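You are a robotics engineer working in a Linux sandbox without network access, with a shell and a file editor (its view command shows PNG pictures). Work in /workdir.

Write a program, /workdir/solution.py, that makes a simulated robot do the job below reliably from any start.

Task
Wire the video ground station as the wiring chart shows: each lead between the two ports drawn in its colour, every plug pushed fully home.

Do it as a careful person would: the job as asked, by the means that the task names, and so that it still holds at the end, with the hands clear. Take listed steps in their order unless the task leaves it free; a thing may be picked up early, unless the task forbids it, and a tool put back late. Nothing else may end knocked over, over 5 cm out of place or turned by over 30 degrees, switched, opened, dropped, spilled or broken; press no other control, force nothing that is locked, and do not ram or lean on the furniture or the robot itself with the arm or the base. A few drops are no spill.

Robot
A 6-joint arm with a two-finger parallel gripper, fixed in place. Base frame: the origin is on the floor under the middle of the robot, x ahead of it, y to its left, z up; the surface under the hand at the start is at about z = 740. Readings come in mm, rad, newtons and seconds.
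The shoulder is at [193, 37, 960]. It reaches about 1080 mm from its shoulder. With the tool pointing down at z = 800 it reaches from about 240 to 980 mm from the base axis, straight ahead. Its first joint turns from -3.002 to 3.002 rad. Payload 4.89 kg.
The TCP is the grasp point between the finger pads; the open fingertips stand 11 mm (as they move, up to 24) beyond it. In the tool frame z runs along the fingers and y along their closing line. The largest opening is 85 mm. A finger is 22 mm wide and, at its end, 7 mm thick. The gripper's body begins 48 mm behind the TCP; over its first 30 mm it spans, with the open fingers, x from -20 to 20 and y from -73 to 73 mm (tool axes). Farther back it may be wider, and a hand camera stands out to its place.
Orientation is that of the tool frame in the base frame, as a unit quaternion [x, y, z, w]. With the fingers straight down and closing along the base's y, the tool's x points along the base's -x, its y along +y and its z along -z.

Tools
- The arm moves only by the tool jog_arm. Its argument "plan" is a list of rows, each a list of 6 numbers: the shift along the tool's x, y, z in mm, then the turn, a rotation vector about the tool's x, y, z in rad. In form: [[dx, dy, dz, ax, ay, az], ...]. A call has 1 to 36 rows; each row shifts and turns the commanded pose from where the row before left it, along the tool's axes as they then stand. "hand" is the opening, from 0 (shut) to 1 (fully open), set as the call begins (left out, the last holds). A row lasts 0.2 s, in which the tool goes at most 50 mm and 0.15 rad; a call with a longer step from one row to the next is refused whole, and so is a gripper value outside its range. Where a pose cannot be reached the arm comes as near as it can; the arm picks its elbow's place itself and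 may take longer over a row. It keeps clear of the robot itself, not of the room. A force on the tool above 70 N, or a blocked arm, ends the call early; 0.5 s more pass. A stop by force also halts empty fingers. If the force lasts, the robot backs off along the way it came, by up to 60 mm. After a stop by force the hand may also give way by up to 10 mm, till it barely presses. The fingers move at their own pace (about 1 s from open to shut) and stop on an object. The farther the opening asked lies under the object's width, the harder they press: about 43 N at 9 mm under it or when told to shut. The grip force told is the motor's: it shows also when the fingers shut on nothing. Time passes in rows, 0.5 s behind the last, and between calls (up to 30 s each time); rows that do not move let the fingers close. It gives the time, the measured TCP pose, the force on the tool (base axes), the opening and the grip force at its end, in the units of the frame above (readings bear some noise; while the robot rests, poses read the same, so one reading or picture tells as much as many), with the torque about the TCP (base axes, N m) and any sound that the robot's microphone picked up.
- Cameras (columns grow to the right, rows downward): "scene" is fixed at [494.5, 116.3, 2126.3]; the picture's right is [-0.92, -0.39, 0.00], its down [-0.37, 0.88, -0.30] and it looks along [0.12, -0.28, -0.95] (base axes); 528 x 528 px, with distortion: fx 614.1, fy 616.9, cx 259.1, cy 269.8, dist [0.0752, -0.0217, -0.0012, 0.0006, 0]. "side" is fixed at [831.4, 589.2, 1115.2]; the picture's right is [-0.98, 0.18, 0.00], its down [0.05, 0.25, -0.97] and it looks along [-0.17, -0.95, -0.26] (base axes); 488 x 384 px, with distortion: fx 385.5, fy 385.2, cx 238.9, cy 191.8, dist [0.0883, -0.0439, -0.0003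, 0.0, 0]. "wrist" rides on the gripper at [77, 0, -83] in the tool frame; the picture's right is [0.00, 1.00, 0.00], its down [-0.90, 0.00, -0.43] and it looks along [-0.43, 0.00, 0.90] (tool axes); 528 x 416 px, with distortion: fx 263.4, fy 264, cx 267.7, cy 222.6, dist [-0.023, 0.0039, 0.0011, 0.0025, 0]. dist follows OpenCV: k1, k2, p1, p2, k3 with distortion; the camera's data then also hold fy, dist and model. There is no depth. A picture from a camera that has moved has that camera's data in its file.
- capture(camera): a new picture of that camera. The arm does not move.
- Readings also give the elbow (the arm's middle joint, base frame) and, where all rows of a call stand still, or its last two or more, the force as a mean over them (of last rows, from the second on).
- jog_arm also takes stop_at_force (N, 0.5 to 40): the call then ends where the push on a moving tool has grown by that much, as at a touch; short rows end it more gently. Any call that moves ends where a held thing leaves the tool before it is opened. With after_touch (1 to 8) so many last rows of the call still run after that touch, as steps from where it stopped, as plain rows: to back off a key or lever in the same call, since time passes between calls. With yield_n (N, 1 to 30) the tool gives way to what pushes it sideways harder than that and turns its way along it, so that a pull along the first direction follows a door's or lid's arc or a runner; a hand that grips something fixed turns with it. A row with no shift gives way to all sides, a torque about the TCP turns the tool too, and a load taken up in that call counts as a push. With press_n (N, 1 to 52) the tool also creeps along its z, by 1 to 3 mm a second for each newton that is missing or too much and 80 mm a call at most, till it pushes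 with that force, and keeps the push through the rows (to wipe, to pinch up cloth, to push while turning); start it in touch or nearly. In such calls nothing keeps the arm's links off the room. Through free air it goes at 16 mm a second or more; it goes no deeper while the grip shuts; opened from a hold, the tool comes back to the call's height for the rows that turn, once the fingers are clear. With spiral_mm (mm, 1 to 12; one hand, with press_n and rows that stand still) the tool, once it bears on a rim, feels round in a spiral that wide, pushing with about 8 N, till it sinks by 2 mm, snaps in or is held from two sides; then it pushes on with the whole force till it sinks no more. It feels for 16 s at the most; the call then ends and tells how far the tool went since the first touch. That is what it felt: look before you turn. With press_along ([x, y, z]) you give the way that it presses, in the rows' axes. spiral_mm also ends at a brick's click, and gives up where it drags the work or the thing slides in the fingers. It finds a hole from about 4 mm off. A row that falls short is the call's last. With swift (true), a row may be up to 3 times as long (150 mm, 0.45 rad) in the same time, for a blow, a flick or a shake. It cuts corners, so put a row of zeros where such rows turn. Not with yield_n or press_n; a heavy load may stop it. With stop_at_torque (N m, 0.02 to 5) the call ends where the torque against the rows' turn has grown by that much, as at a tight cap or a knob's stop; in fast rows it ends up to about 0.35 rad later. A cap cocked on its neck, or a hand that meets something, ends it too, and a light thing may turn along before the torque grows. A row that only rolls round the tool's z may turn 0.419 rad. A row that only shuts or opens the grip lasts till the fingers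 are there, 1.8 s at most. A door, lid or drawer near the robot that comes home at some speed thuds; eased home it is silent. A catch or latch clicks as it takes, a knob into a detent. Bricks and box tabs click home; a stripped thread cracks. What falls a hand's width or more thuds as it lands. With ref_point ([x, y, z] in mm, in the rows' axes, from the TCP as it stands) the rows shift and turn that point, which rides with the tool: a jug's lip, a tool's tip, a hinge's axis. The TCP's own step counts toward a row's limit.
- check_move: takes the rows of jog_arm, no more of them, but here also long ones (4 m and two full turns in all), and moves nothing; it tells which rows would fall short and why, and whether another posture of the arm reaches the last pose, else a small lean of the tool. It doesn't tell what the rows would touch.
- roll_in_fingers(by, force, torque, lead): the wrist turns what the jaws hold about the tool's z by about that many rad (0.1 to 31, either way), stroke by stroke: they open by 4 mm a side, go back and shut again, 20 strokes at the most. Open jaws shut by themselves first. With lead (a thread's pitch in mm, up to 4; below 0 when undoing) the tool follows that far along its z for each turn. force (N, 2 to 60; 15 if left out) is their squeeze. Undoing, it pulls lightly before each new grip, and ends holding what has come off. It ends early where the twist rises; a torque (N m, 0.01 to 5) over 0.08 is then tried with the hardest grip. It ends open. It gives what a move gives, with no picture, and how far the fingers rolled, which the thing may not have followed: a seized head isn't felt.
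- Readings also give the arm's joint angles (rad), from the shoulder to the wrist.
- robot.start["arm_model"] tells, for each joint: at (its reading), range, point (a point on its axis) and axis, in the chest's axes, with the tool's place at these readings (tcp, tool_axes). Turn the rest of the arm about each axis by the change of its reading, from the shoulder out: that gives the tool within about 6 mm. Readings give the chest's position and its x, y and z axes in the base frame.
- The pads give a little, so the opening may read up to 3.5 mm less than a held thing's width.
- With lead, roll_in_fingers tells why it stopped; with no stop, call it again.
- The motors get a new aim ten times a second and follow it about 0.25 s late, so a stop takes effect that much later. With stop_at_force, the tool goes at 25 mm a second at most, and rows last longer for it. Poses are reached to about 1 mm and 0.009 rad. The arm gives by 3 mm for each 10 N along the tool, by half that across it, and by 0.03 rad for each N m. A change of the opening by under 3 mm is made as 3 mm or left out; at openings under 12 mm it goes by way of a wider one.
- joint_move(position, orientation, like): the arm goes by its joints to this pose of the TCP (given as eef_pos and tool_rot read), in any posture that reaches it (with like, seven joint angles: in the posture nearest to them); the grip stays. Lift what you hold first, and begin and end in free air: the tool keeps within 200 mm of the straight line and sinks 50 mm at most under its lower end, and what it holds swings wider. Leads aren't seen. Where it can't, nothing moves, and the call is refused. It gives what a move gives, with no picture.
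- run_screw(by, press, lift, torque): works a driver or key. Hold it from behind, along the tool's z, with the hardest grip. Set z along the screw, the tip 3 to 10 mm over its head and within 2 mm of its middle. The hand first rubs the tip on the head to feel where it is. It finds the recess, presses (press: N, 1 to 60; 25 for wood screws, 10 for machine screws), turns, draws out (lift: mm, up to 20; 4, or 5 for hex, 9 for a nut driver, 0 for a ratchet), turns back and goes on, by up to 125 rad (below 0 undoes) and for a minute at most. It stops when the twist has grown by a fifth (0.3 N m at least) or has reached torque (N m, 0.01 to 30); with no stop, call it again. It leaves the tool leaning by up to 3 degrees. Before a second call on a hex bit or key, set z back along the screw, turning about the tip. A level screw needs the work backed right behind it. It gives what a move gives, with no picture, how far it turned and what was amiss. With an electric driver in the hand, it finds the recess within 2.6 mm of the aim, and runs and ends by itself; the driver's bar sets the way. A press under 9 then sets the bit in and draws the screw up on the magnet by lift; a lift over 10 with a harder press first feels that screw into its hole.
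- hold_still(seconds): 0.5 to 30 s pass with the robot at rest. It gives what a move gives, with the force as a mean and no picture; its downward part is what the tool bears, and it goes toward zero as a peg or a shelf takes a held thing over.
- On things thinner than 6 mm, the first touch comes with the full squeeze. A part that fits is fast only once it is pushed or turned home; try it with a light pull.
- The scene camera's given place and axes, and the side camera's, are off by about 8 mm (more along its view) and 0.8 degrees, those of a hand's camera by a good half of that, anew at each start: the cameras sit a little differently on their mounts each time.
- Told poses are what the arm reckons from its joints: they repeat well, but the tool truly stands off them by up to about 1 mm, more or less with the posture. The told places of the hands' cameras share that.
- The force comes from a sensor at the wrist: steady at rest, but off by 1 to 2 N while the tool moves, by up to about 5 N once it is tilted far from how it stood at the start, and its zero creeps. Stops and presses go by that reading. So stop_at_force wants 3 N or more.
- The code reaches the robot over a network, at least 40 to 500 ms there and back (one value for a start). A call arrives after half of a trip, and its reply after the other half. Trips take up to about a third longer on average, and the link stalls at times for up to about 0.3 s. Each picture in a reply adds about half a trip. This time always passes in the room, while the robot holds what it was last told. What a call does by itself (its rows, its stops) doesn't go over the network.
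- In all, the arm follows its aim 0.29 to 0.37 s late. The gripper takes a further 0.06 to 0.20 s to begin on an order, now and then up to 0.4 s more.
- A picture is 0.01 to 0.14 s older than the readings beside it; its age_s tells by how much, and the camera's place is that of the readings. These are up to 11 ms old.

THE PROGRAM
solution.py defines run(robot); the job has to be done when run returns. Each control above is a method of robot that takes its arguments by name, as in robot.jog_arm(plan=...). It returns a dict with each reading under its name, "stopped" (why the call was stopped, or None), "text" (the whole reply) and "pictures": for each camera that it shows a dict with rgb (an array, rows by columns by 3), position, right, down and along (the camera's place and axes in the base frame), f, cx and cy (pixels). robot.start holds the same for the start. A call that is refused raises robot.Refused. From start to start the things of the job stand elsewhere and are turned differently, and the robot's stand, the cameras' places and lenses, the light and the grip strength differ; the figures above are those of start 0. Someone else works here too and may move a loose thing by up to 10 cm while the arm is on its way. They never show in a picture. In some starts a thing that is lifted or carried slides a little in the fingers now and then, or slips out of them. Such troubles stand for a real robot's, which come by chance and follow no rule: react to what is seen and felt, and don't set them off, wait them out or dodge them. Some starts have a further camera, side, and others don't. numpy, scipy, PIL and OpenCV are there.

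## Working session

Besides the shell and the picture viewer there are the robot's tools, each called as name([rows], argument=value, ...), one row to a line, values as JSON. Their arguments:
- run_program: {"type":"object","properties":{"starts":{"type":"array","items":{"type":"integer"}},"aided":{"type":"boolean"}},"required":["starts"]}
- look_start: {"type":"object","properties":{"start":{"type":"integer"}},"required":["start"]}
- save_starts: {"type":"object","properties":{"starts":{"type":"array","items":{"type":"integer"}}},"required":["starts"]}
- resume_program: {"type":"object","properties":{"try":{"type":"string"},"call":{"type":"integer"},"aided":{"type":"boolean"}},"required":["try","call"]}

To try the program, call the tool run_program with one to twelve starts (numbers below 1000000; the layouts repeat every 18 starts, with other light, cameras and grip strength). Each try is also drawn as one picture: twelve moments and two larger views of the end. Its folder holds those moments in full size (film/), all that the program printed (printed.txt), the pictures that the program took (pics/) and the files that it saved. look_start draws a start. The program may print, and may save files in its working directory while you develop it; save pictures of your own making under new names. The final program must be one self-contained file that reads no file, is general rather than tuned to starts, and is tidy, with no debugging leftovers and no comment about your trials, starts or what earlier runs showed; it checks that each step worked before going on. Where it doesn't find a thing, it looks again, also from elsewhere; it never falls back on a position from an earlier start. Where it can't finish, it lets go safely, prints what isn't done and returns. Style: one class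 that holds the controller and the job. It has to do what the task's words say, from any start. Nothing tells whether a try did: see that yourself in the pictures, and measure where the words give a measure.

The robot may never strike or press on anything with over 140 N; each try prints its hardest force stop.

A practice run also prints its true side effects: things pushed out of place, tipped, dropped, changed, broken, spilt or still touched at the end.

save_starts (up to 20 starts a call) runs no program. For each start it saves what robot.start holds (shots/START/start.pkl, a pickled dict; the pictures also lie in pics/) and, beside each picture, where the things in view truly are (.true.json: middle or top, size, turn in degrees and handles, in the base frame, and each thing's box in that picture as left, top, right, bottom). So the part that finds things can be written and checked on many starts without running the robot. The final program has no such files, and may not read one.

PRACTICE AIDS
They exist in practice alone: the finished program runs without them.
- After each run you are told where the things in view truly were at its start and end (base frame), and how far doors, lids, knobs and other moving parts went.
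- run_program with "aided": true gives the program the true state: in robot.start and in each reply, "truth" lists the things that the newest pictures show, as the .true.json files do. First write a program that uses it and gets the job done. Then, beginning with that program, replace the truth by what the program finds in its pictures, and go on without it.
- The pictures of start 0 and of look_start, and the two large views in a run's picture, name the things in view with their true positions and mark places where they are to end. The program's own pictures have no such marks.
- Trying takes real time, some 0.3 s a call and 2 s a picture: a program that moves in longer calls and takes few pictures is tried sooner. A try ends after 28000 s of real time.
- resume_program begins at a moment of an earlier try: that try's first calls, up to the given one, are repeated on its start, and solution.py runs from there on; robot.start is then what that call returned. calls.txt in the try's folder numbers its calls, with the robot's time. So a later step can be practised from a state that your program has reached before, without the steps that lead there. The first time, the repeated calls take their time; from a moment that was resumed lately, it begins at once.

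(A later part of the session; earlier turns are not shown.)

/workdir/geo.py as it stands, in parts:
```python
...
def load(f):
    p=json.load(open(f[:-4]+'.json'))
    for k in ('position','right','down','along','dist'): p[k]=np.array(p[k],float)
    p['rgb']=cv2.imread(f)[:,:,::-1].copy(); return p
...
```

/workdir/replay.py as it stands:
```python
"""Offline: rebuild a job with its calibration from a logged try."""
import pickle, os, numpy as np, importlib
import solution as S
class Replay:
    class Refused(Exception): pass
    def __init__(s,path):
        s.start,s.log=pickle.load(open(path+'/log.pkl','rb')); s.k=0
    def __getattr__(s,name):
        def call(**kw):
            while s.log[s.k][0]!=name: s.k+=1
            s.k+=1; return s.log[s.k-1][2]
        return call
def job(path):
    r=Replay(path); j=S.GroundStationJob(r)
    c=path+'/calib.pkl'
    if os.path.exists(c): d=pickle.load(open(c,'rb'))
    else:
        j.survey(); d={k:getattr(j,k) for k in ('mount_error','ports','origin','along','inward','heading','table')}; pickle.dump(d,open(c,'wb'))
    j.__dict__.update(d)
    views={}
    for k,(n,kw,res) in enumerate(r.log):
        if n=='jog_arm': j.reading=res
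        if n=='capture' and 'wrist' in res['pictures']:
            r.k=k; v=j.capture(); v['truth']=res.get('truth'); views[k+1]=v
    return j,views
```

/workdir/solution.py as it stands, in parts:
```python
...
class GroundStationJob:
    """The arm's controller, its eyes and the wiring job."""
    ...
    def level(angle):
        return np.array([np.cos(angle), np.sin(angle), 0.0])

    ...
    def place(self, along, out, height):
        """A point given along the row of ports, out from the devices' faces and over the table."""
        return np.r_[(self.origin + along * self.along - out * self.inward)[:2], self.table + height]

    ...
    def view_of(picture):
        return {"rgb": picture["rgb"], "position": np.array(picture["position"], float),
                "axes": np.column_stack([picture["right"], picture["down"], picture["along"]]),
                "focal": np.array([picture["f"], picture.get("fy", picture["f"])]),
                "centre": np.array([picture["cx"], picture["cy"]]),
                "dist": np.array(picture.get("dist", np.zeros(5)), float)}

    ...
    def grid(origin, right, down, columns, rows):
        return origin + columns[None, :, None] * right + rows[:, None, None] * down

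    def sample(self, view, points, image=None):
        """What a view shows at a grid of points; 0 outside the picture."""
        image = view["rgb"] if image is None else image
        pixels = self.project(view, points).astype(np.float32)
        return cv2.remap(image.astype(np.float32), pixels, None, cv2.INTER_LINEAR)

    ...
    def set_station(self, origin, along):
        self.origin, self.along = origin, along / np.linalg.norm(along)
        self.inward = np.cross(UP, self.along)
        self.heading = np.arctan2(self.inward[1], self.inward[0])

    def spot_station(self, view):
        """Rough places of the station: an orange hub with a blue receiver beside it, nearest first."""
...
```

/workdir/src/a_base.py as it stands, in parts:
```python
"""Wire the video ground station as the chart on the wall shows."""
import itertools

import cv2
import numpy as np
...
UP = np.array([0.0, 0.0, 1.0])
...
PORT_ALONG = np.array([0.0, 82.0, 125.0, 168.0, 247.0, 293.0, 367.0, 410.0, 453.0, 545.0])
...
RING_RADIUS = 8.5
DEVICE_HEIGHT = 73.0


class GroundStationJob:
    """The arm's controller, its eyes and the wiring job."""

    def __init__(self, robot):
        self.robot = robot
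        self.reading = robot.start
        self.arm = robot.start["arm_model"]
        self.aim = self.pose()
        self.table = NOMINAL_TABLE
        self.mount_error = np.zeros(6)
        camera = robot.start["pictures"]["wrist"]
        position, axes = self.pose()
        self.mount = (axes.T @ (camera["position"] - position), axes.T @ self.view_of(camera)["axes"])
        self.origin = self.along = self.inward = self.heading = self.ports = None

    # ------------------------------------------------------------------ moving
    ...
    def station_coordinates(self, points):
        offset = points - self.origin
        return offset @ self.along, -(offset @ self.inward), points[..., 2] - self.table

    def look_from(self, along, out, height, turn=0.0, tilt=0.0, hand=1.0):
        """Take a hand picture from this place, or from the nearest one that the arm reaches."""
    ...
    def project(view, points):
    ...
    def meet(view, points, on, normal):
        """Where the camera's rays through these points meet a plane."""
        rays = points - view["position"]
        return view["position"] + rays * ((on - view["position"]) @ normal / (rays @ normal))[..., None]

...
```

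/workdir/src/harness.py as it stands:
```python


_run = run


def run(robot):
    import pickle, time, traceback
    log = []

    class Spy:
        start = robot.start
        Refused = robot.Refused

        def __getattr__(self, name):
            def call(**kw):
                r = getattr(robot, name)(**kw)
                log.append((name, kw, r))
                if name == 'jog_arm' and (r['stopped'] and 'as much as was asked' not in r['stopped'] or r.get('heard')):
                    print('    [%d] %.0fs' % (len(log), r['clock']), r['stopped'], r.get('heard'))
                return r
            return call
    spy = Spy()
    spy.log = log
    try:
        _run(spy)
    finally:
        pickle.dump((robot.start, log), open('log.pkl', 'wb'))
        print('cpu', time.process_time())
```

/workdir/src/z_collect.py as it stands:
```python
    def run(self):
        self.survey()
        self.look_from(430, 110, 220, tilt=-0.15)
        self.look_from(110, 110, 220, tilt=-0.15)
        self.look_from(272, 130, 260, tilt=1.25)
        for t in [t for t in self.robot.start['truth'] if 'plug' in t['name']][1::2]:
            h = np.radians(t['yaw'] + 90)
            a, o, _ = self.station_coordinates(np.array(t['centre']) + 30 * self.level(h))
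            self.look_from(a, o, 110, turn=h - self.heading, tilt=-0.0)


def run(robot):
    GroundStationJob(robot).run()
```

```bash
cd /workdir && cat > t8.py <<'E'
import pickle, numpy as np, json, cv2
import solution as S
class R: pass
COL=dict(red=(0,0,220),green=(0,150,0),purple=(200,0,150),yellow=(0,200,230),white=(255,255,255))
ims=[]
for s in range(18):
    r=R(); r.start=pickle.load(open(f'shots/{s}/start.pkl','rb'))
    j=S.GroundStationJob(r)
    v=j.view_of(r.start['pictures']['scene'])
    g=j.spot_station(v)
    g=[x for x in g if abs(np.degrees(np.arctan2(x[1][1],x[1][0]))+135)<15]
    j.set_station(g[0][0],j.level(np.radians(-135)))
    pts=j.grid(j.place(0,0,3),j.along,-j.inward,np.arange(-150,750,2.5),np.arange(-40,360,2.5))
    im=np.clip(j.sample(v,pts)*1.3,0,255).astype(np.uint8)[...,::-1].copy()
    cv2.putText(im,str(s),(3,150),0,0.6,(255,255,0),2)
    for a in S.PORT_ALONG: cv2.circle(im,(int((a+150)/2.5),16),2,(255,255,0),-1)
    ims.append(im)
cv2.imwrite('v/a.png',np.vstack([np.hstack(ims[k:k+3]) for k in range(0,18,3)]))
E
python t8.py
```

```text
(no output)
```

View /workdir/v/a.png

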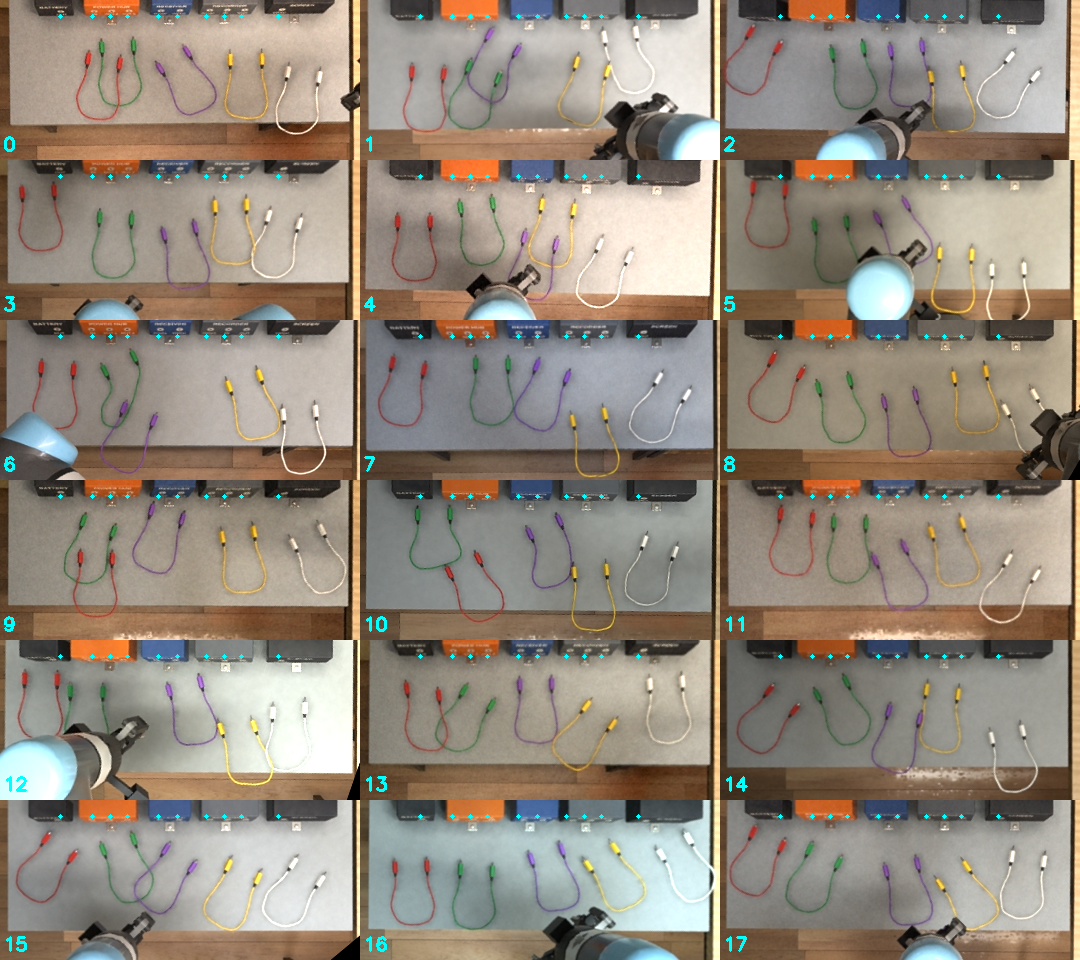

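```bash
cd /workdir && ls runs/005_start0/pics/*.png runs/004_start0/pics/*.png | xargs -n1 basename | tr '\n' ' '; python - <<'E'
import cv2,glob,numpy as np
f=sorted(glob.glob('/workdir/runs/005_start0/pics/*wrist.png'))[1:]+sorted(glob.glob('/workdir/runs/004_start0/pics/*wrist.png'))[1:]
ims=[cv2.resize(cv2.imread(x)[200:400,190:350],None,fx=1.6,fy=1.6,interpolation=cv2.INTER_CUBIC) for x in f][:12]
while len(ims)%4: ims.append(ims[0]*0)
cv2.imwrite('/workdir/v/a.png',np.vstack([np.hstack(ims[k:k+4]) for k in range(0,len(ims),4)]))
E
```

```text
000_scene.png 000_side.png 000_wrist.png 002_wrist.png 006_wrist.png 008_wrist.png 010_wrist.png 013_wrist.png 015_wrist.png 020_wrist.png 024_wrist.png 029_wrist.png 034_wrist.png 039_wrist.png 041_wrist.png 045_wrist.png 047_wrist.png 049_wrist.png 052_wrist.png 055_wrist.png 058_wrist.png 060_wrist.png 062_wrist.png 065_wrist.png 069_wrist.png 074_wrist.png 079_wrist.png 084_wrist.png 088_wrist.png 091_wrist.png 094_wrist.png 097_wrist.png 099_wrist.png 000_scene.png 000_side.png 000_wrist.png 061_wrist.png 065_wrist.png 073_wrist.png 077_wrist.png 133_wrist.png 137_wrist.png 144_wrist.png 148_wrist.png 
```

View /workdir/v/a.png

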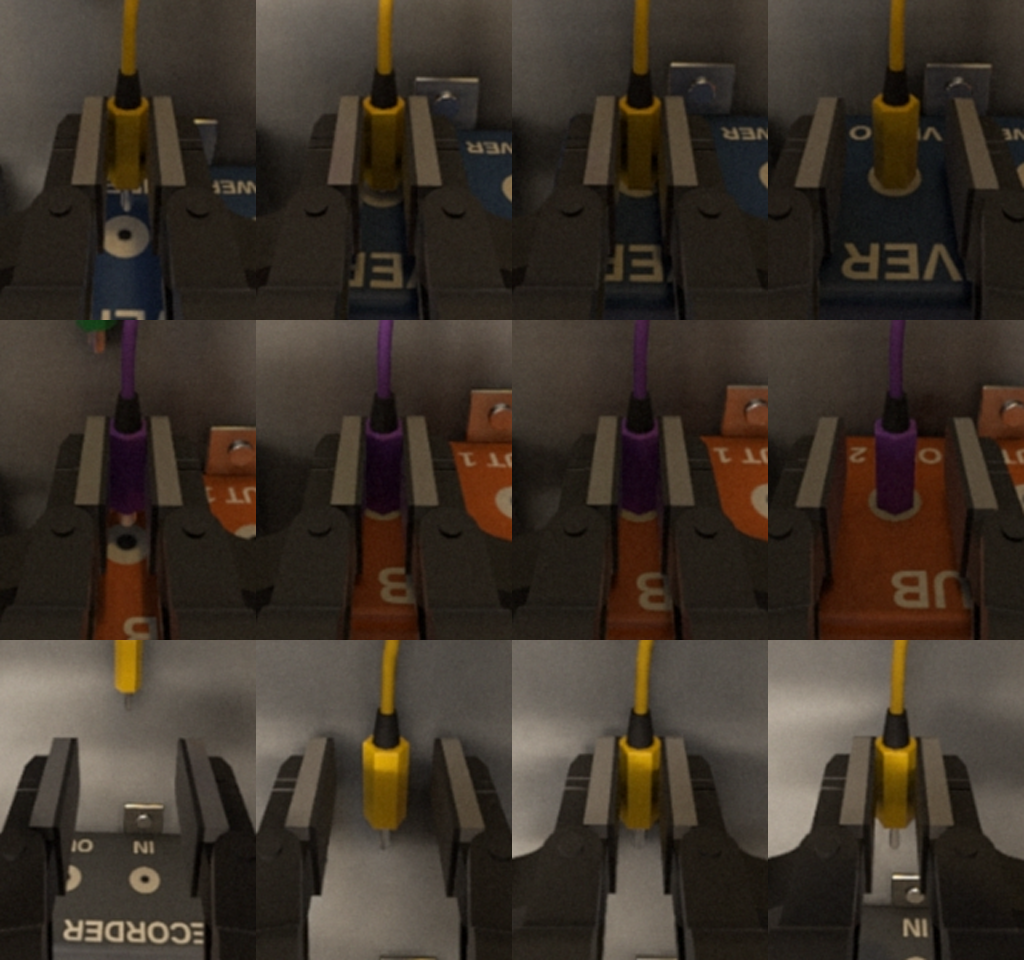

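```bash
cd /workdir && cat > t7.py <<'E'
import replay, numpy as np, cv2
rows=[]
for s in (5,6,7,8,12,14,16,21):
    j,V=replay.job(f'runs/007_start{s}')
    ks=sorted(V); T=[t for t in j.robot.start['truth'] if 'plug' in t['name']][1::2]
    ims=[]
    for k,t in zip(ks[-5:],T):
        u,v=j.project(V[k],np.array(t['centre'],float))
        p=cv2.getRectSubPix(V[k]['rgb'][...,::-1].copy(),(44,90),(u,v))
        ims.append(cv2.resize(p,None,fx=2.5,fy=2.5,interpolation=cv2.INTER_CUBIC))
    rows.append(np.hstack(ims))
cv2.imwrite('v/a.png',np.vstack([np.hstack(rows[k:k+2]) for k in range(0,8,2)]))
E
python t7.py
```

```text
(no output)
```

View /workdir/v/a.png

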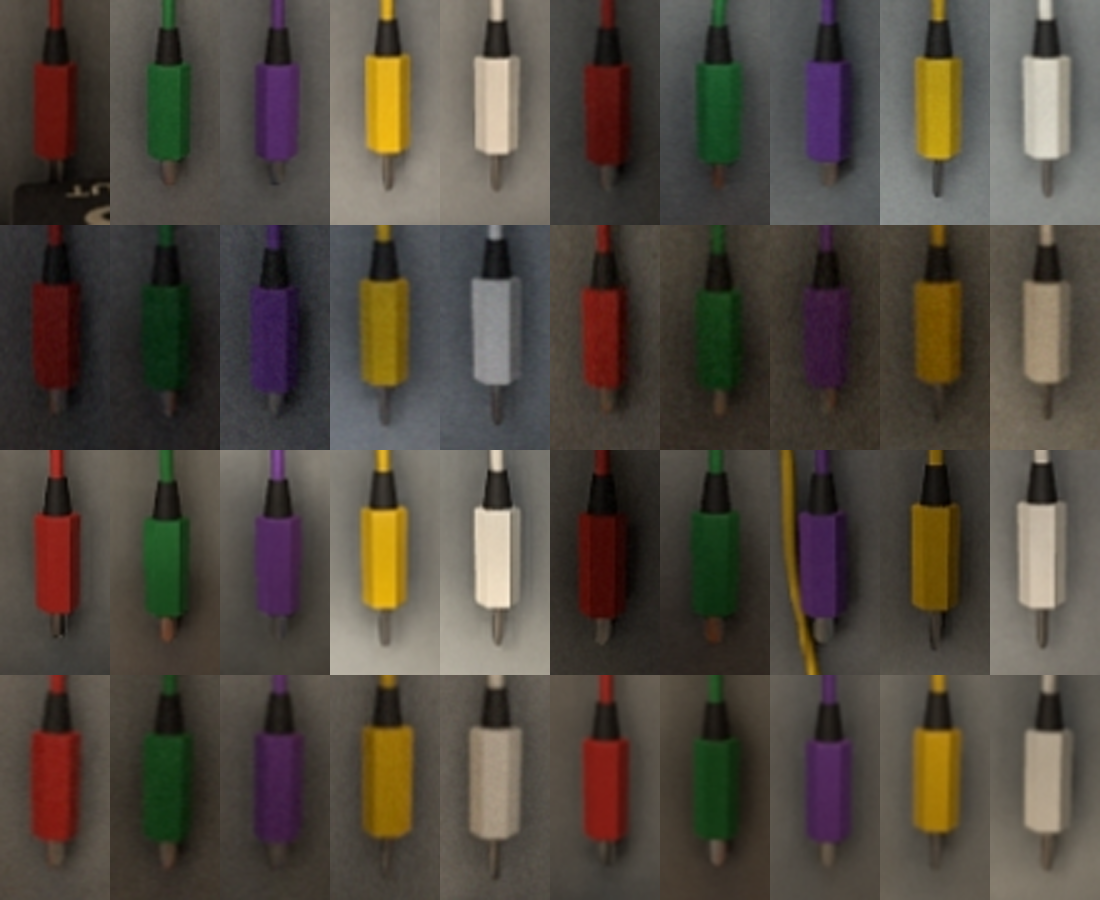

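```bash
cd /workdir && python - <<'E'
s=open('src/a_base.py').read()
s=s.replace('''DEVICE_HEIGHT = 73.0

''','''DEVICE_HEIGHT = 73.0
TABLE_ALONG, TABLE_OUT = (-130.0, 722.0), 268.0

# The leads: hue and saturation of each colour, and the plugs' build.
COLOURS = {"red": (0.51, 1.5), "yellow": (1.33, 1.2), "green": (2.86, 0.9), "purple": (-0.91, 0.65), "white": None}
PIN_LENGTH = {"red": 10.0, "green": 10.0, "purple": 10.0, "yellow": 14.0, "white": 14.0}
BODY_LENGTH, RELIEF_LENGTH, AXIS_HEIGHT = 28.0, 10.0, 5.6

''')
s=s.replace("self.origin = self.along = self.inward = self.heading = self.ports = None","self.origin = self.along = self.inward = self.heading = self.ports = None\n        self.grey = np.ones(3)")
open('src/a_base.py','w').write(s)
E
cat > src/c_plugs.py <<'E'

    # ------------------------------------------------------------------ seeing plugs and cords

    def tints(self, view, points, cell):
        """For a grid of points, from 0 to 1: how much each has every lead's colour, and how black it is."""
        image = cv2.GaussianBlur(self.sample(view, points), (0, 0), 0.7 / cell) / self.grey
        shown = cv2.erode((image.max(2) > 0).astype(np.uint8), np.ones((5, 5))) > 0
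        red, green, blue = np.moveaxis(image, -1, 0)
        light = image.mean(2)
        chroma = ((red - green) + 1j * ((red + green) / 2 - blue)) / (light + 8)
        ground = cv2.medianBlur(np.clip(light, 0, 255).astype(np.uint8), int(18 / cell) * 2 + 1) + 3.0
        plain = np.clip((0.45 - np.abs(chroma)) / 0.2, 0, 1)
        tints = {"white": plain * np.clip(((light + 3) / ground - 1.06) / 0.12, 0, 1),
                 "black": plain * np.clip((0.9 - (light + 3) / ground) / 0.3, 0, 1)}
        for colour, (hue, saturation) in ((c, tone) for c, tone in COLOURS.items() if tone):
            off = np.angle(chroma * np.exp(-1j * hue)) * saturation
            tints[colour] = np.exp(-(off / 0.5) ** 4) * np.clip((np.abs(chroma) / saturation - 0.27) / 0.3, 0, 1)
        return {name: (tint * shown).astype(np.float32) for name, tint in tints.items()}

    def spot_plugs(self, view, colour):
        """Loose plugs of one colour on the table, best first, each as the front of its body and its direction."""
        cell = 1.5
        points = self.grid(self.place(0, 0, AXIS_HEIGHT + 2), self.along, -self.inward,
                           np.arange(TABLE_ALONG[0] - 15, TABLE_ALONG[1] + 15, cell), np.arange(0, TABLE_OUT + 40, cell))
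        tints = self.tints(view, points, cell)
        across, down = np.meshgrid(*[np.arange(-22, 23) * cell] * 2)
        angles, scores = np.arange(0, 2 * np.pi, np.pi / 18), []
        for angle in angles:
            ahead, aside = across * np.cos(angle) + down * np.sin(angle), down * np.cos(angle) - across * np.sin(angle)

            def share(name, start, end, inner, outer):
                patch = (ahead >= start) & (ahead <= end) & (np.abs(aside) >= inner) & (np.abs(aside) <= outer)
                return cv2.filter2D(tints[name], -1, patch / patch.sum(), borderType=cv2.BORDER_CONSTANT)

            body = share(colour, -13, 13, 0, 5) - share(colour, -13, 13, 8.5, 12) - 0.3 * share(colour, 16, 31, 0, 4)
            tail = share("black", -23, -16, 0, 2) + np.minimum(share(colour, -31, -26, 0, 2.5), 0.6)
            scores.append(body * (0.35 + 0.4 * tail))
        best, turn, plugs = np.max(scores, 0), np.argmax(scores, 0), []
        while best.max() > 0.2 and len(plugs) < 4:
            at = np.unravel_index(best.argmax(), best.shape)
            direction = np.cos(angles[turn[at]]) * self.along - np.sin(angles[turn[at]]) * self.inward
            plugs.append((points[at] + BODY_LENGTH / 2 * direction - 2 * UP, direction, best[at])) #DEV
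            offsets = points - points[at]
            best[(np.abs(offsets @ direction) < 26) & (np.abs(offsets @ np.cross(UP, direction)) < 10)] = 0
        return plugs

    def plug_masks(self, view, pixels, front, direction):
        """How much of each pixel a plug's pin, body, relief and cord cover."""
        side = np.cross(UP, direction) / np.hypot(*direction[:2])
        angles = np.arange(6) * np.pi / 3
        hexagon = np.outer(np.cos(angles), side) + np.outer(np.sin(angles), np.cross(direction, side))
        rear, end = -BODY_LENGTH, -BODY_LENGTH - RELIEF_LENGTH
        parts = [(0, 9, 2.5, 2.5), (rear, 0, 6.5, 6.5), (end, rear, 2.5, 4.1), (end - 6, end, 1.9, 1.9)]
        foot = (view["position"] - front) @ direction
        masks = np.zeros((len(parts), len(pixels)))
        for k in np.argsort([-max(part[0] - foot, foot - part[1]) for part in parts]):
            start, stop, first, second = parts[k]
            corners = np.r_[front + start * direction + first * hexagon, front + stop * direction + second * hexagon]
            corners = self.project(view, corners)
            outline = corners[cv2.convexHull(corners.astype(np.float32), returnPoints=False)[:, 0]]
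            normals = (np.roll(outline, -1, 0) - outline) @ [[0, -1], [1, 0]]
            normals /= np.linalg.norm(normals, axis=1)[:, None]
            cover = 0.5 - 0.5 * np.tanh((pixels @ normals.T - (outline * normals).sum(1)).max(1))
            masks *= 1 - cover
            masks[k] = cover
        return masks

    def fit_plug(self, views, front, direction, slack=(10.0, 10.0, 4.0, 0.5, 0.2)):
        """Fit a plug's outline to pictures. Slack: how far it may be off ahead, aside, up, in yaw and in pitch."""
        side = np.cross(UP, direction) / np.hypot(*direction[:2])
        frame = np.column_stack([direction, side, np.cross(direction, side)])

        def posed(x):
            return front + frame @ x[:3], frame @ [1, x[3], x[4]] / np.linalg.norm([1, x[3], x[4]])

        def misfit(x):
            parts = [x / slack]
            for view, pixels, colours, weights in patches:
                masks = self.plug_masks(view, pixels, *posed(x))
                slopes = (pixels - pixels.mean(0)).T / 20
                basis = np.vstack([masks, 1 - masks.sum(0), slopes * masks[1], slopes * (1 - masks.sum(0))]).T
                basis, target = basis * weights[:, None], colours * weights[:, None]
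                paint = np.linalg.solve(basis.T @ basis + 1e-3 * np.eye(9), basis.T @ target)
                parts.append((basis @ paint - target).ravel())
            return np.concatenate(parts)

        x = np.zeros(5)
        for margin in (7.0, 3.0):
            patches = []
            for view in views:
                box = posed(x)[0] + self.grid(np.zeros(3), posed(x)[1], side, np.array([-42.0, 3 + margin]),
                                              np.array([-6.5 - margin, 6.5 + margin]))
                mask = np.zeros(view["rgb"].shape[:2], np.uint8)
                cv2.fillConvexPoly(mask, self.project(view, box).reshape(4, 2)[[0, 1, 3, 2]].round().astype(np.int32), 1)
                pixels = np.argwhere(mask)[:, ::-1].astype(float)
                if len(pixels) > 100:
                    colours = np.sqrt(view["rgb"][mask > 0] + 4.0)
                    patches.append((view, pixels, colours / (2 * np.linalg.norm(colours.std(0))), np.ones(len(pixels))))
            fit = least_squares(misfit, x, loss="soft_l1", f_scale=0.2, x_scale=[1, 1, 1, 0.05, 0.05], max_nfev=15,
                                jac=lambda x: np.column_stack([(misfit(x + d) - misfit(x - d)) / (2 * d.max())
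                                                               for d in np.diag([0.2, 0.2, 0.2, 0.01, 0.01])]),
                                ftol=1e-3)
            x = fit.x
        return (*posed(x), 1 - 12 * np.mean(fit.fun[5:] ** 2))
E
cat src/a_base.py src/b_station.py src/c_plugs.py src/z_collect.py src/harness.py > solution.py
cat > t9.py <<'E'
import replay, numpy as np, cv2, time, solution as S
def truth(j,T,c):
    o=[]
    for t in T:
        if t['name']==c+' plug':
            d=j.level(np.radians(t['yaw']+90)); o.append((np.array(t['centre'])+d*(t['size'][2]/2-S.PIN_LENGTH[c]),d))
    return o
E=[]
for s in (5,6,7,8,12,14,16,21):
    j,V=replay.job(f'runs/007_start{s}'); ks=sorted(V)
    T=V[ks[6]]['truth']+V[ks[7]]['truth']; T=j.robot.start['truth']
    g=np.median(j.sample(V[ks[6]],j.grid(j.place(0,0,0),j.along,-j.inward,np.arange(250,600,4.),np.arange(60,240,4.))),axis=(0,1)); j.grey=g/g.mean()
    line=''
    for ci,c in enumerate(['red','green','purple','yellow','white']):
        tr=truth(j,T,c)
        good=[];bad=[0]
        for k in (ks[6],ks[7],ks[-5+ci]):
            t0=time.time(); P=j.spot_plugs(V[k],c); dt=time.time()-t0
            for f,d,sc in P:
                ok=any(np.linalg.norm(f-a)<6 and d@b>0.9 for a,b in tr)
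                (good if ok else bad).append(sc)
                if k==ks[-5+ci] and ok and len(tr)==2 and np.linalg.norm(f-tr[1][0])<6:
                    a,b=tr[1]; t0=time.time()
                    F,D,q=j.fit_plug([V[k],V[ks[7] if ci<2 else ks[6]]],f,d); dt2=time.time()-t0
                    sd=np.cross(S.UP,b)
                    E.append([s,ci,(F-a)@b,(F-a)@sd,F[2]-14*D[2]-745.6,np.degrees(D@sd),np.degrees(D[2]),q])
        line+=' %s n%d min%.2f bad%.2f |'%(c[:3],len(good),min(good or [0]),max(bad))
    print(s,line,round(dt,2),round(dt2,2))
np.set_printoptions(suppress=True,precision=2,linewidth=150); E=np.array(E); print(E); print(E.mean(0),E.std(0))
E
python t9.py
```

```text
5  red n4 min0.73 bad0.38 | gre n5 min0.94 bad0.40 | pur n6 min0.98 bad0.46 | yel n5 min0.77 bad0.46 | whi n4 min0.85 bad0.63 | 1.16 0.43
6  red n4 min0.91 bad0.36 | gre n5 min0.94 bad0.70 | pur n6 min0.96 bad0.46 | yel n5 min0.75 bad0.38 | whi n4 min0.86 bad0.57 | 0.99 0.28
7  red n4 min0.95 bad0.38 | gre n6 min0.91 bad0.42 | pur n6 min0.96 bad0.47 | yel n5 min0.84 bad0.47 | whi n4 min0.74 bad0.58 | 1.55 0.43
8  red n4 min0.89 bad0.38 | gre n5 min0.93 bad0.41 | pur n6 min0.96 bad0.47 | yel n4 min0.82 bad0.60 | whi n4 min0.97 bad0.62 | 0.91 0.22
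12  red n4 min0.92 bad0.36 | gre n5 min0.66 bad0.35 | pur n6 min0.92 bad0.47 | yel n5 min0.81 bad0.39 | whi n4 min0.79 bad0.48 | 0.94 0.24
14  red n4 min0.93 bad0.42 | gre n5 min0.95 bad0.38 | pur n6 min0.94 bad0.46 | yel n5 min0.85 bad0.43 | whi n4 min0.86 bad0.78 | 0.9 0.29
16  red n4 min0.89 bad0.37 | gre n5 min0.94 bad0.40 | pur n6 min0.88 bad0.50 | yel n4 min0.87 bad0.53 | whi n4 min0.91 bad0.56 | 0.99 0.24
21  red n4 min0.86 bad0.37 | gre n5 min0.90 bad0.38 | pur n6 min0.94 bad0.48 | yel n5 min0.74 bad0.42 | whi n4 min0.84 bad0.57 | 0.97 0.45
[[ 5.    0.   -0.55  0.36 -0.8   0.14  0.69  0.88]
 [ 5.    1.   -0.67  1.3   0.35  0.2   0.66  0.88]
 [ 5.    2.   -0.43 -0.1  -0.24 -1.57  1.42  0.86]
 [ 5.    3.   -0.8   1.62 -0.93  1.31 -1.02  0.87]
 [ 5.    4.   -0.53  0.65 -0.55  0.29 -1.51  0.87]
 [ 6.    0.    0.4   0.85 -1.39 -0.14  2.29  0.89]
 [ 6.    1.   -0.48  1.24  0.79  0.37  0.83  0.91]
 [ 6.    2.   -1.11  2.78 -0.7   2.31 -1.55  0.75]
 [ 6.    3.    0.14  1.38 -0.55  0.56 -1.9   0.9 ]
 [ 6.    4.   -0.08  0.7   0.89  0.48 -0.11  0.89]
 [ 7.    0.   -0.76  0.69 -0.57 -0.03  1.19  0.86]
 [ 7.    1.   -0.16  0.38 -1.38 -0.43  1.05  0.82]
 [ 7.    2.    0.12  3.66 -3.59  5.8  -3.95  0.79]
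 [ 7.    3.    0.38  0.05 -1.07  0.61 -0.35  0.88]
 [ 7.    4.   -0.1   0.88  0.34  0.87 -0.89  0.88]
 [ 8.    0.   -0.36  0.42 -0.15 -0.31  2.58  0.85]
 [ 8.    1.    0.24  1.38 -0.17  0.03  1.77  0.86]
 [ 8.    2.   -0.25  0.38 -0.78 -0.82  1.74  0.85]
 [ 8.    3.    0.04  1.01 -1.28 -0.17 -1.08  0.9 ]
 [ 8.    4.    0.03  0.49  0.06 -0.59  1.49  0.92]
 [12.    0.   -0.17  1.04  0.05  0.28  0.15  0.87]
 [12.    1.    0.27  0.72  3.2   0.03 -0.75  0.84]
 [12.    2.    0.36  1.1   0.1   0.07 -0.38  0.86]
 [12.    3.    0.14  0.08 -0.69  0.68 -1.03  0.86]
 [12.    4.   -0.14  1.03  0.97  0.68 -0.89  0.86]
 [14.    0.    0.87 -0.78 -1.23 -0.98  1.6   0.83]
 [14.    1.   -0.23 -0.02  1.16 -0.58  0.23  0.89]
 [14.    2.    0.37  2.43 -2.02  5.09 -0.88  0.59]
 [14.    3.    0.21  0.48 -0.32  0.3  -0.81  0.85]
 [14.    4.   -0.57 -0.55  0.67  0.39 -1.27  0.86]
 [16.    0.   -0.82  0.22 -0.23 -0.32  0.6   0.92]
 [16.    1.   -0.35  0.97 -0.29 -0.25  0.38  0.88]
 [16.    2.   -0.21  0.81 -1.13 -0.22  0.59  0.88]
 [16.    3.    0.23  0.69 -1.11  0.59 -0.02  0.93]
 [16.    4.    0.42 -0.07  0.3  -0.15  0.82  0.94]
 [21.    0.    0.23  0.44 -0.41  0.28 -0.26  0.92]
 [21.    1.   -0.49  0.66  0.98 -0.02 -2.38  0.86]
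 [21.    2.    0.51  0.94 -0.07 -0.12 -0.36  0.89]
 [21.    3.    0.02  0.77 -2.34  0.31  0.94  0.9 ]
 [21.    4.   -0.14  0.96 -0.36  0.1   0.68  0.9 ]]
[11.12  2.   -0.11  0.8  -0.36  0.38  0.01  0.87] [5.25 1.41 0.43 0.81 1.1  1.32 1.33 0.06]
```

```bash
cd /workdir && cat > t7.py <<'E'
import replay, numpy as np, cv2
rows=[]
for s in (5,7,8,12):
    j,V=replay.job(f'runs/007_start{s}')
    ks=sorted(V); v=V[ks[8]]
    pts=j.grid(j.place(0,-280,0),j.along,np.array([0,0,1.]),np.arange(-80,500,1.1),np.arange(400,100,-1.1))
    rows.append(j.sample(v,pts)[...,::-1].astype(np.uint8))
cv2.imwrite('v/a.png',np.vstack([np.hstack(rows[k:k+2]) for k in range(0,4,2)]))
E
python t7.py
```

```text
(no output)
```

View /workdir/v/a.png

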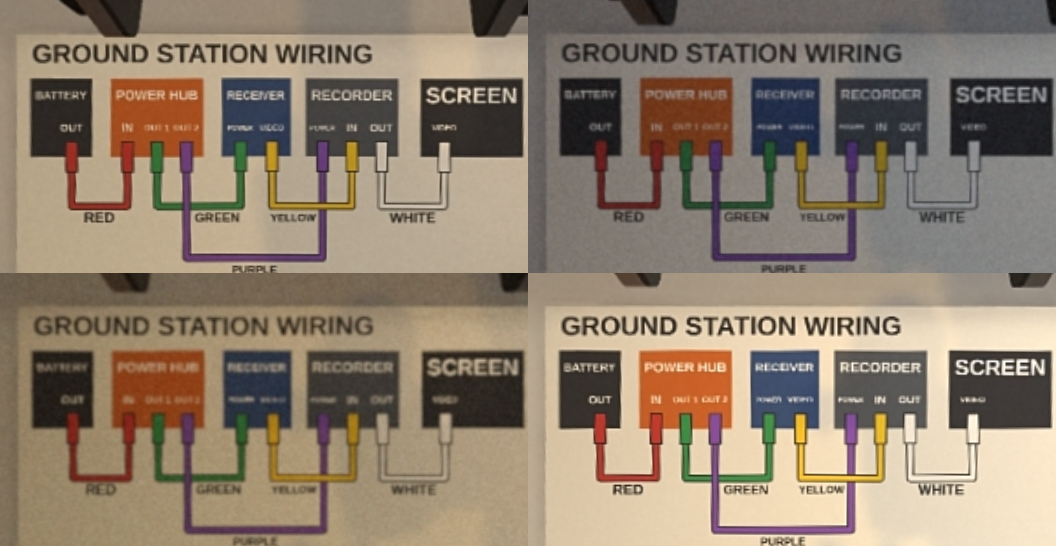

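```bash
cd /workdir && python - <<'E'
s=open('src/c_plugs.py').read()
s=s.replace('''    def tints(self, view, points, cell):
        """For a grid of points, from 0 to 1: how much each has every lead's colour, and how black it is."""
        image = cv2.GaussianBlur(self.sample(view, points), (0, 0), 0.7 / cell) / self.grey
''','''    def tints(self, image, cell):
        """From 0 to 1 for each pixel, which spans `cell` mm: how much it has each lead's colour, and how black it is."""
        image = cv2.GaussianBlur(image.astype(np.float32), (0, 0), 0.7 / cell) / self.grey
''')
s=s.replace("tints = self.tints(view, points, cell)","tints = self.tints(self.sample(view, points), cell)")
a=s.index('    def spot_plugs'); b=s.index('    def plug_masks')
s=s[:a]+'''    def table_grid(self, height, cell):
        return self.grid(self.place(0, 0, height), self.along, -self.inward,
                         np.arange(TABLE_ALONG[0] - 15, TABLE_ALONG[1] + 15, cell), np.arange(0, TABLE_OUT + 40, cell))

    def spot_plugs(self, view, colour):
        """Loose plugs of one colour on the table, the clearest first."""
        cell = 1.5
        points = self.table_grid(AXIS_HEIGHT + 2, cell)
        tints = self.tints(self.sample(view, points), cell)
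        across, down = np.meshgrid(*[np.arange(-22, 23) * cell] * 2)
        angles, scores = np.arange(0, 2 * np.pi, np.pi / 18), []
        for angle in angles:
            ahead, aside = across * np.cos(angle) + down * np.sin(angle), down * np.cos(angle) - across * np.sin(angle)

            def patch(start, end, inner, outer):
                inside = (ahead >= start) & (ahead <= end) & (np.abs(aside) >= inner) & (np.abs(aside) <= outer)
                return inside / inside.sum()

            def share(name, kernel):
                return cv2.filter2D(tints[name], -1, kernel, borderType=cv2.BORDER_CONSTANT)

            body = share(colour, patch(-13, 13, 0, 5) - patch(-13, 13, 8.5, 12) - 0.3 * patch(16, 31, 0, 4))
            tail = share("black", patch(-23, -16, 0, 2)) + np.minimum(share(colour, patch(-31, -26, 0, 2.5)), 0.6)
            scores.append(body * (0.35 + 0.4 * tail))
        best, turn, plugs = np.max(scores, 0), np.argmax(scores, 0), []
        plugged = [self.meet(view, self.ports[k] - BODY_LENGTH / 2 * self.inward, points[0, 0], UP) for k in self.seated]
        while best.max() > 0.3 and len(plugs) < 4:
            at = np.unravel_index(best.argmax(), best.shape)
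            direction = np.cos(angles[turn[at]]) * self.along - np.sin(angles[turn[at]]) * self.inward
            if all(np.linalg.norm(points[at] - other) > 9 for other in plugged):
                plugs.append(Plug(colour, points[at] + BODY_LENGTH / 2 * direction - 2 * UP, direction, best[at]))
            offsets = points - points[at]
            best[(np.abs(offsets @ direction) < 30) & (np.abs(offsets @ np.cross(UP, direction)) < 11)] = 0
        return plugs

'''+s[b:]
a=s.index('    def fit_plug')
s=s[:a]+'''    def fit_plug(self, views, plug, slack=(10.0, 10.0, 4.0, 0.5, 0.2)):
        """Fit a plug's outline to pictures. Slack: how far it may be off ahead, aside, up, in yaw and in pitch."""
        side = np.cross(UP, plug.direction) / np.hypot(*plug.direction[:2])
        frame = np.column_stack([plug.direction, side, np.cross(plug.direction, side)])

        def posed(x):
            return plug.front + frame @ x[:3], frame @ [1, x[3], x[4]] / np.linalg.norm([1, x[3], x[4]])

        def misfit(x):
            parts = [x / slack]
            for view, pixels, colours in patches:
                masks = self.plug_masks(view, pixels, *posed(x))
                slopes = (pixels - pixels.mean(0)).T / 20
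                basis = np.vstack([masks, 1 - masks.sum(0), slopes * masks[1], slopes * (1 - masks.sum(0))]).T
                paint = np.linalg.solve(basis.T @ basis + 1e-3 * np.eye(9), basis.T @ colours)
                parts.append((basis @ paint - colours).ravel())
            return np.concatenate(parts)

        def slopes_of(x):
            steps = np.diag([0.2, 0.2, 0.2, 0.01, 0.01])
            return np.column_stack([(misfit(x + step) - misfit(x - step)) / (2 * step.max()) for step in steps])

        x, tints = np.zeros(5), [self.tints(view["rgb"], 0.8) for view in views]
        for margin in (7.0, 3.0):
            patches = []
            for view, tint in zip(views, tints):
                front, direction = posed(x)
                box = self.grid(front, direction, side, np.array([-42, 3 + margin]), np.array([-1, 1]) * (6.5 + margin))
                mask = np.zeros(view["rgb"].shape[:2], np.uint8)
                cv2.fillConvexPoly(mask, self.project(view, box).reshape(4, 2)[[0, 1, 3, 2]].round().astype(np.int32), 1)
                foreign = np.max([tint[colour] for colour in COLOURS if colour != plug.colour], 0)
                mask[cv2.dilate(foreign, np.ones((3, 3))) > 0.5] = 0
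                if mask.sum() > 150:
                    colours = np.sqrt(view["rgb"][mask > 0] + 4.0)
                    patches.append((view, np.argwhere(mask)[:, ::-1], colours / (2 * np.linalg.norm(colours.std(0)))))
            if not patches:
                return plug._replace(quality=0.0)
            fit = least_squares(misfit, x, slopes_of, loss="soft_l1", f_scale=0.2, x_scale=[1, 1, 1, 0.05, 0.05],
                                ftol=1e-3, max_nfev=15)
            x = fit.x
        front, direction = posed(x)
        body = self.grid(front, direction, side, np.arange(-25.0, -2), np.arange(-3.0, 4))
        share = min(self.sample(view, body, tint[plug.colour]).mean() for view, tint in zip(views, tints))
        return Plug(plug.colour, front, direction, share * (1 - 12 * np.mean(fit.fun[5:] ** 2)))

    def read_chart(self):
        """Which colour the chart draws at each port."""
        cell, hues = 2.0, [colour for colour, tone in COLOURS.items() if tone]
        for along, out, height, tilt in ((272, 130, 260, 1.25), (200, 150, 290, 1.15), (330, 200, 300, 1.3)):
            view = self.look_from(along, out, height, tilt=tilt)
            wall = self.grid(self.place(0, -280, 0), self.along, UP, np.arange(-250, 800, cell), np.arange(140, 400, cell))
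            tints = self.tints(self.sample(view, wall), cell)
            bars = np.array([cv2.blur(tints[colour], (3, 9)) for colour in hues])
            bars -= np.maximum(np.roll(bars, 7, -1), np.roll(bars, -7, -1))
            best, shown = 0, None
            for scale in np.arange(0.6, 0.95, 0.005):
                steps = np.round(PORT_ALONG * scale / cell).astype(int)
                rows = bars[:, ::2, np.arange(wall.shape[1] - steps[-1])[:, None] + steps]
                scores = np.sort(rows, -1)[..., -2:].sum((0, -1))
                if scores.max() > best:
                    best, shown = scores.max(), rows[(slice(None), *np.unravel_index(scores.argmax(), scores.shape))]
            chart = [hues[column.argmax()] if column.max() > 0.35 else "white" for column in shown.T]
            if all(chart.count(colour) == 2 for colour in COLOURS):
                return chart
        raise RuntimeError("the wiring chart could not be read")
'''
open('src/c_plugs.py','w').write(s)
s=open('src/a_base.py').read()
s=s.replace("import itertools\n","import itertools\nfrom collections import namedtuple\n")
s=s.replace('''AXIS_HEIGHT = 28.0, 10.0, 5.6

''','''AXIS_HEIGHT = 28.0, 10.0, 5.6

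# A plug: the middle of its body's front face, the way that its pin points, and how clearly it was seen.
Plug = namedtuple("Plug", "colour front direction quality")

''')
s=s.replace("self.grey = np.ones(3)","self.grey = np.ones(3)\n        self.seated = set()")
open('src/a_base.py','w').write(s)
s=open('t9.py').read()
s=s.replace("for f,d,sc in P:","for pl in P:\n                _,f,d,sc=pl").replace("F,D,q=j.fit_plug([V[k],V[ks[7] if ci<2 else ks[6]]],f,d)","_,F,D,q=j.fit_plug([V[k],V[ks[7] if ci<2 else ks[6]]],pl)")
s=s.replace("(good if ok else bad).append(sc)","(good if ok else bad).append(sc)\n                if not ok and sc>0.5: print('   bad',s,c,k,np.round(j.station_coordinates(f)),round(sc,2),'fit',round(j.fit_plug([V[k]],pl).quality,2))")
s=s.replace("    line=''","    line=''; j.look_from=lambda *a,**k: V[ks[8]]; t0=time.time(); print(''.join(c[0] for c in j.read_chart()),round(time.time()-t0,2))")
s=s.replace("print(E); ","print(E[(abs(E[:,2:7])>[1,1.7,1.7,2,2.5]).any(1)|(E[:,7]<0.75)]); ")
open('t9.py','w').write(s)
E
cat src/a_base.py src/b_station.py src/c_plugs.py src/z_collect.py src/harness.py > solution.py; python t9.py
```

```text
rrgpgypyww 0.67
   bad 5 white 28 [712.  79.   6.] 0.63 fit 0.0
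   bad 5 white 28 [454.  70.   6.] 0.57 fit 0.71
5  red n4 min0.73 bad0.38 | gre n5 min0.94 bad0.40 | pur n6 min0.98 bad0.46 | yel n5 min0.77 bad0.46 | whi n4 min0.85 bad0.63 | 0.62 0.62
rrgpgypyww 0.49
   bad 6 green 14 [111.  75.   6.] 0.7 fit 0.65
   bad 6 white 14 [138. 168.   6.] 0.55 fit 0.01
   bad 6 white 28 [494.  62.   6.] 0.57 fit 0.19
   bad 6 white 28 [488.  52.   6.] 0.56 fit 0.51
6  red n4 min0.91 bad0.36 | gre n5 min0.94 bad0.70 | pur n6 min0.96 bad0.46 | yel n5 min0.75 bad0.38 | whi n4 min0.86 bad0.57 | 0.91 0.81
rrgpgypyww 0.76
   bad 7 white 14 [123.  61.   6.] 0.53 fit 0.0
   bad 7 white 14 [133. 120.   6.] 0.5 fit 0.0
   bad 7 white 16 [-52.   5.   6.] 0.56 fit 0.6
   bad 7 white 16 [393. 217.   6.] 0.55 fit 0.0
   bad 7 white 16 [276. 302.   6.] 0.52 fit 0.08
   bad 7 white 16 [215. 304.   6.] 0.5 fit 0.04
   bad 7 white 28 [623.   4.   6.] 0.58 fit 0.39
7  red n4 min0.95 bad0.38 | gre n6 min0.91 bad0.42 | pur n6 min0.96 bad0.47 | yel n5 min0.84 bad0.47 | whi n4 min0.74 bad0.58 | 0.8 0.46
rrgpgypyww 0.52
   bad 8 yellow 16 [430. 105.   6.] 0.6 fit 0.86
   bad 8 white 14 [150. 266.   6.] 0.53 fit 0.67
   bad 8 white 16 [-51.   5.   6.] 0.51 fit 0.54
   bad 8 white 28 [441.  62.   6.] 0.62 fit 0.82
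8  red n4 min0.89 bad0.38 | gre n5 min0.93 bad0.41 | pur n6 min0.96 bad0.47 | yel n4 min0.82 bad0.60 | whi n4 min0.97 bad0.62 | 0.74 0.45
rrgpgypyww 0.51
12  red n4 min0.92 bad0.36 | gre n5 min0.66 bad0.35 | pur n6 min0.92 bad0.47 | yel n5 min0.81 bad0.39 | whi n4 min0.79 bad0.48 | 0.96 0.67
rrgpgypyww 0.75
   bad 14 white 28 [404.  45.   6.] 0.78 fit 0.75
   bad 14 white 28 [707.   0.   6.] 0.59 fit 0.64
14  red n4 min0.93 bad0.42 | gre n5 min0.95 bad0.38 | pur n6 min0.94 bad0.46 | yel n5 min0.85 bad0.43 | whi n4 min0.86 bad0.78 | 0.69 0.56
rrgpgypyww 0.73
   bad 16 purple 16 [361. 120.   6.] 0.5 fit 0.42
   bad 16 yellow 16 [420. 117.   6.] 0.53 fit 0.79
   bad 16 white 14 [449. 290.   6.] 0.55 fit 0.36
   bad 16 white 14 [520. 292.   6.] 0.55 fit 0.52
   bad 16 white 16 [200. 292.   6.] 0.56 fit 0.34
   bad 16 white 16 [296. 293.   6.] 0.51 fit 0.24
   bad 16 white 28 [338.  -1.   6.] 0.51 fit 0.03
16  red n4 min0.89 bad0.37 | gre n5 min0.94 bad0.40 | pur n6 min0.88 bad0.50 | yel n4 min0.87 bad0.53 | whi n4 min0.91 bad0.56 | 0.74 0.48
rrgpgypyww 0.73
   bad 21 white 16 [392. 265.   6.] 0.57 fit 0.26
21  red n4 min0.86 bad0.37 | gre n5 min0.90 bad0.38 | pur n6 min0.94 bad0.48 | yel n5 min0.74 bad0.42 | whi n4 min0.84 bad0.57 | 0.99 0.94
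[[ 5.    4.   -0.53  0.65 -0.55  0.29 -1.51  0.69]
 [ 6.    2.   -1.15  2.73 -0.74  2.24 -1.66  0.78]
 [ 7.    2.    0.14  3.65 -3.59  5.77 -3.89  0.78]
 [ 7.    4.   -0.1   0.88  0.34  0.87 -0.89  0.53]
 [ 8.    0.   -0.36  0.42 -0.15 -0.31  2.58  0.85]
 [ 8.    1.    0.21  1.69  0.28  0.59  2.97  0.86]
 [12.    1.    0.16  0.76  3.87  0.14 -0.59  0.84]
 [12.    4.   -0.14  1.03  0.97  0.68 -0.89  0.62]
 [14.    2.    0.26  3.38 -2.09  6.55 -0.35  0.73]
 [14.    4.   -0.57 -0.55  0.67  0.39 -1.27  0.66]
 [21.    1.   -0.5   1.29  2.1   1.06 -0.12  0.85]
 [21.    3.    0.02  0.77 -2.34  0.31  0.94  0.9 ]
 [21.    4.   -0.14  0.96 -0.36  0.1   0.68  0.63]]
[11.12  2.   -0.12  0.88 -0.3   0.51  0.09  0.84] [5.25 1.41 0.42 0.86 1.21 1.43 1.3  0.09]
```

```bash
cd /workdir && cat > t10.py <<'E'
import replay, numpy as np, cv2, time, solution as S
def setgrey(j,v):
    g=np.median(j.sample(v,j.grid(j.place(0,0,0),j.along,-j.inward,np.arange(250,600,4.),np.arange(60,240,4.))),axis=(0,1)); j.grey=g/g.mean()
def crop(j,v,pl,fit=None):
    u=j.project(v,pl.front-14*pl.direction); z=3
    im=cv2.resize(cv2.getRectSubPix(v['rgb'][...,::-1].copy(),(70,80),tuple(u)),None,fx=z,fy=z,interpolation=cv2.INTER_CUBIC)
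    im=np.clip(im*1.4,0,255).astype(np.uint8)
    if fit:
        sd=np.cross(S.UP,fit.direction)
        q=j.project(v,np.array([fit.front+a*fit.direction+b*sd for a,b in((0,6.5),(0,-6.5),(-28,-6.5),(-28,6.5))]))
        cv2.polylines(im,[((q-u+[35,40])*z*16).astype(np.int32)],True,(255,255,0),1,cv2.LINE_AA,4)
    return im
if __name__=='__main__':
  ims=[]
  for s,c,ci in ((6,'purple',2),(7,'purple',2),(14,'purple',2),(12,'green',1)):
    j,V=replay.job(f'runs/007_start{s}'); ks=sorted(V); setgrey(j,V[ks[6]])
    t=[t for t in j.robot.start['truth'] if t['name']==c+' plug'][1]
    vs=[V[ks[-5+ci]],V[ks[7] if ci<2 else ks[6]]]
    pl=min(j.spot_plugs(vs[0],c),key=lambda p:np.linalg.norm(p.front-t['centre'])); f=j.fit_plug(vs,pl); print(t)
    ims+=[crop(j,v,pl,f) for v in vs]
  for s,k,a in ((5,28,454),(8,28,441),(14,28,404),(14,28,707),(7,16,-52),(8,14,150),(6,14,111)):
    j,V=replay.job(f'runs/007_start{s}'); ks=sorted(V); setgrey(j,V[ks[6]])
    pl=min(j.spot_plugs(V[k],'white' if a!=111 else 'green'),key=lambda p:abs(j.station_coordinates(p.front)[0]-a)); ims.append(crop(j,V[k],pl,pl))
  cv2.imwrite('v/a.png',np.vstack([np.hstack(ims[k:k+5]) for k in range(0,15,5)]))
E
python t10.py
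```

```text
{'name': 'purple plug', 'centre': [462.0, -196.0, 746.0], 'size': [13.0, 11.0, 48.0], 'yaw': -157.0, 'tilt': 90, 'foot_top_z': [740.0, 751.0]}
{'name': 'purple plug', 'centre': [592.0, -370.0, 746.0], 'size': [13.0, 11.0, 48.0], 'yaw': -156.0, 'tilt': 90, 'foot_top_z': [740.0, 751.0]}
{'name': 'purple plug', 'centre': [564.0, -392.0, 746.0], 'size': [13.0, 11.0, 48.0], 'yaw': -150.0, 'tilt': 90, 'foot_top_z': [740.0, 751.0]}
{'name': 'green plug', 'centre': [786.0, -206.0, 746.0], 'size': [13.0, 11.0, 48.0], 'yaw': -136.0, 'tilt': 90, 'foot_top_z': [740.0, 751.0]}
```

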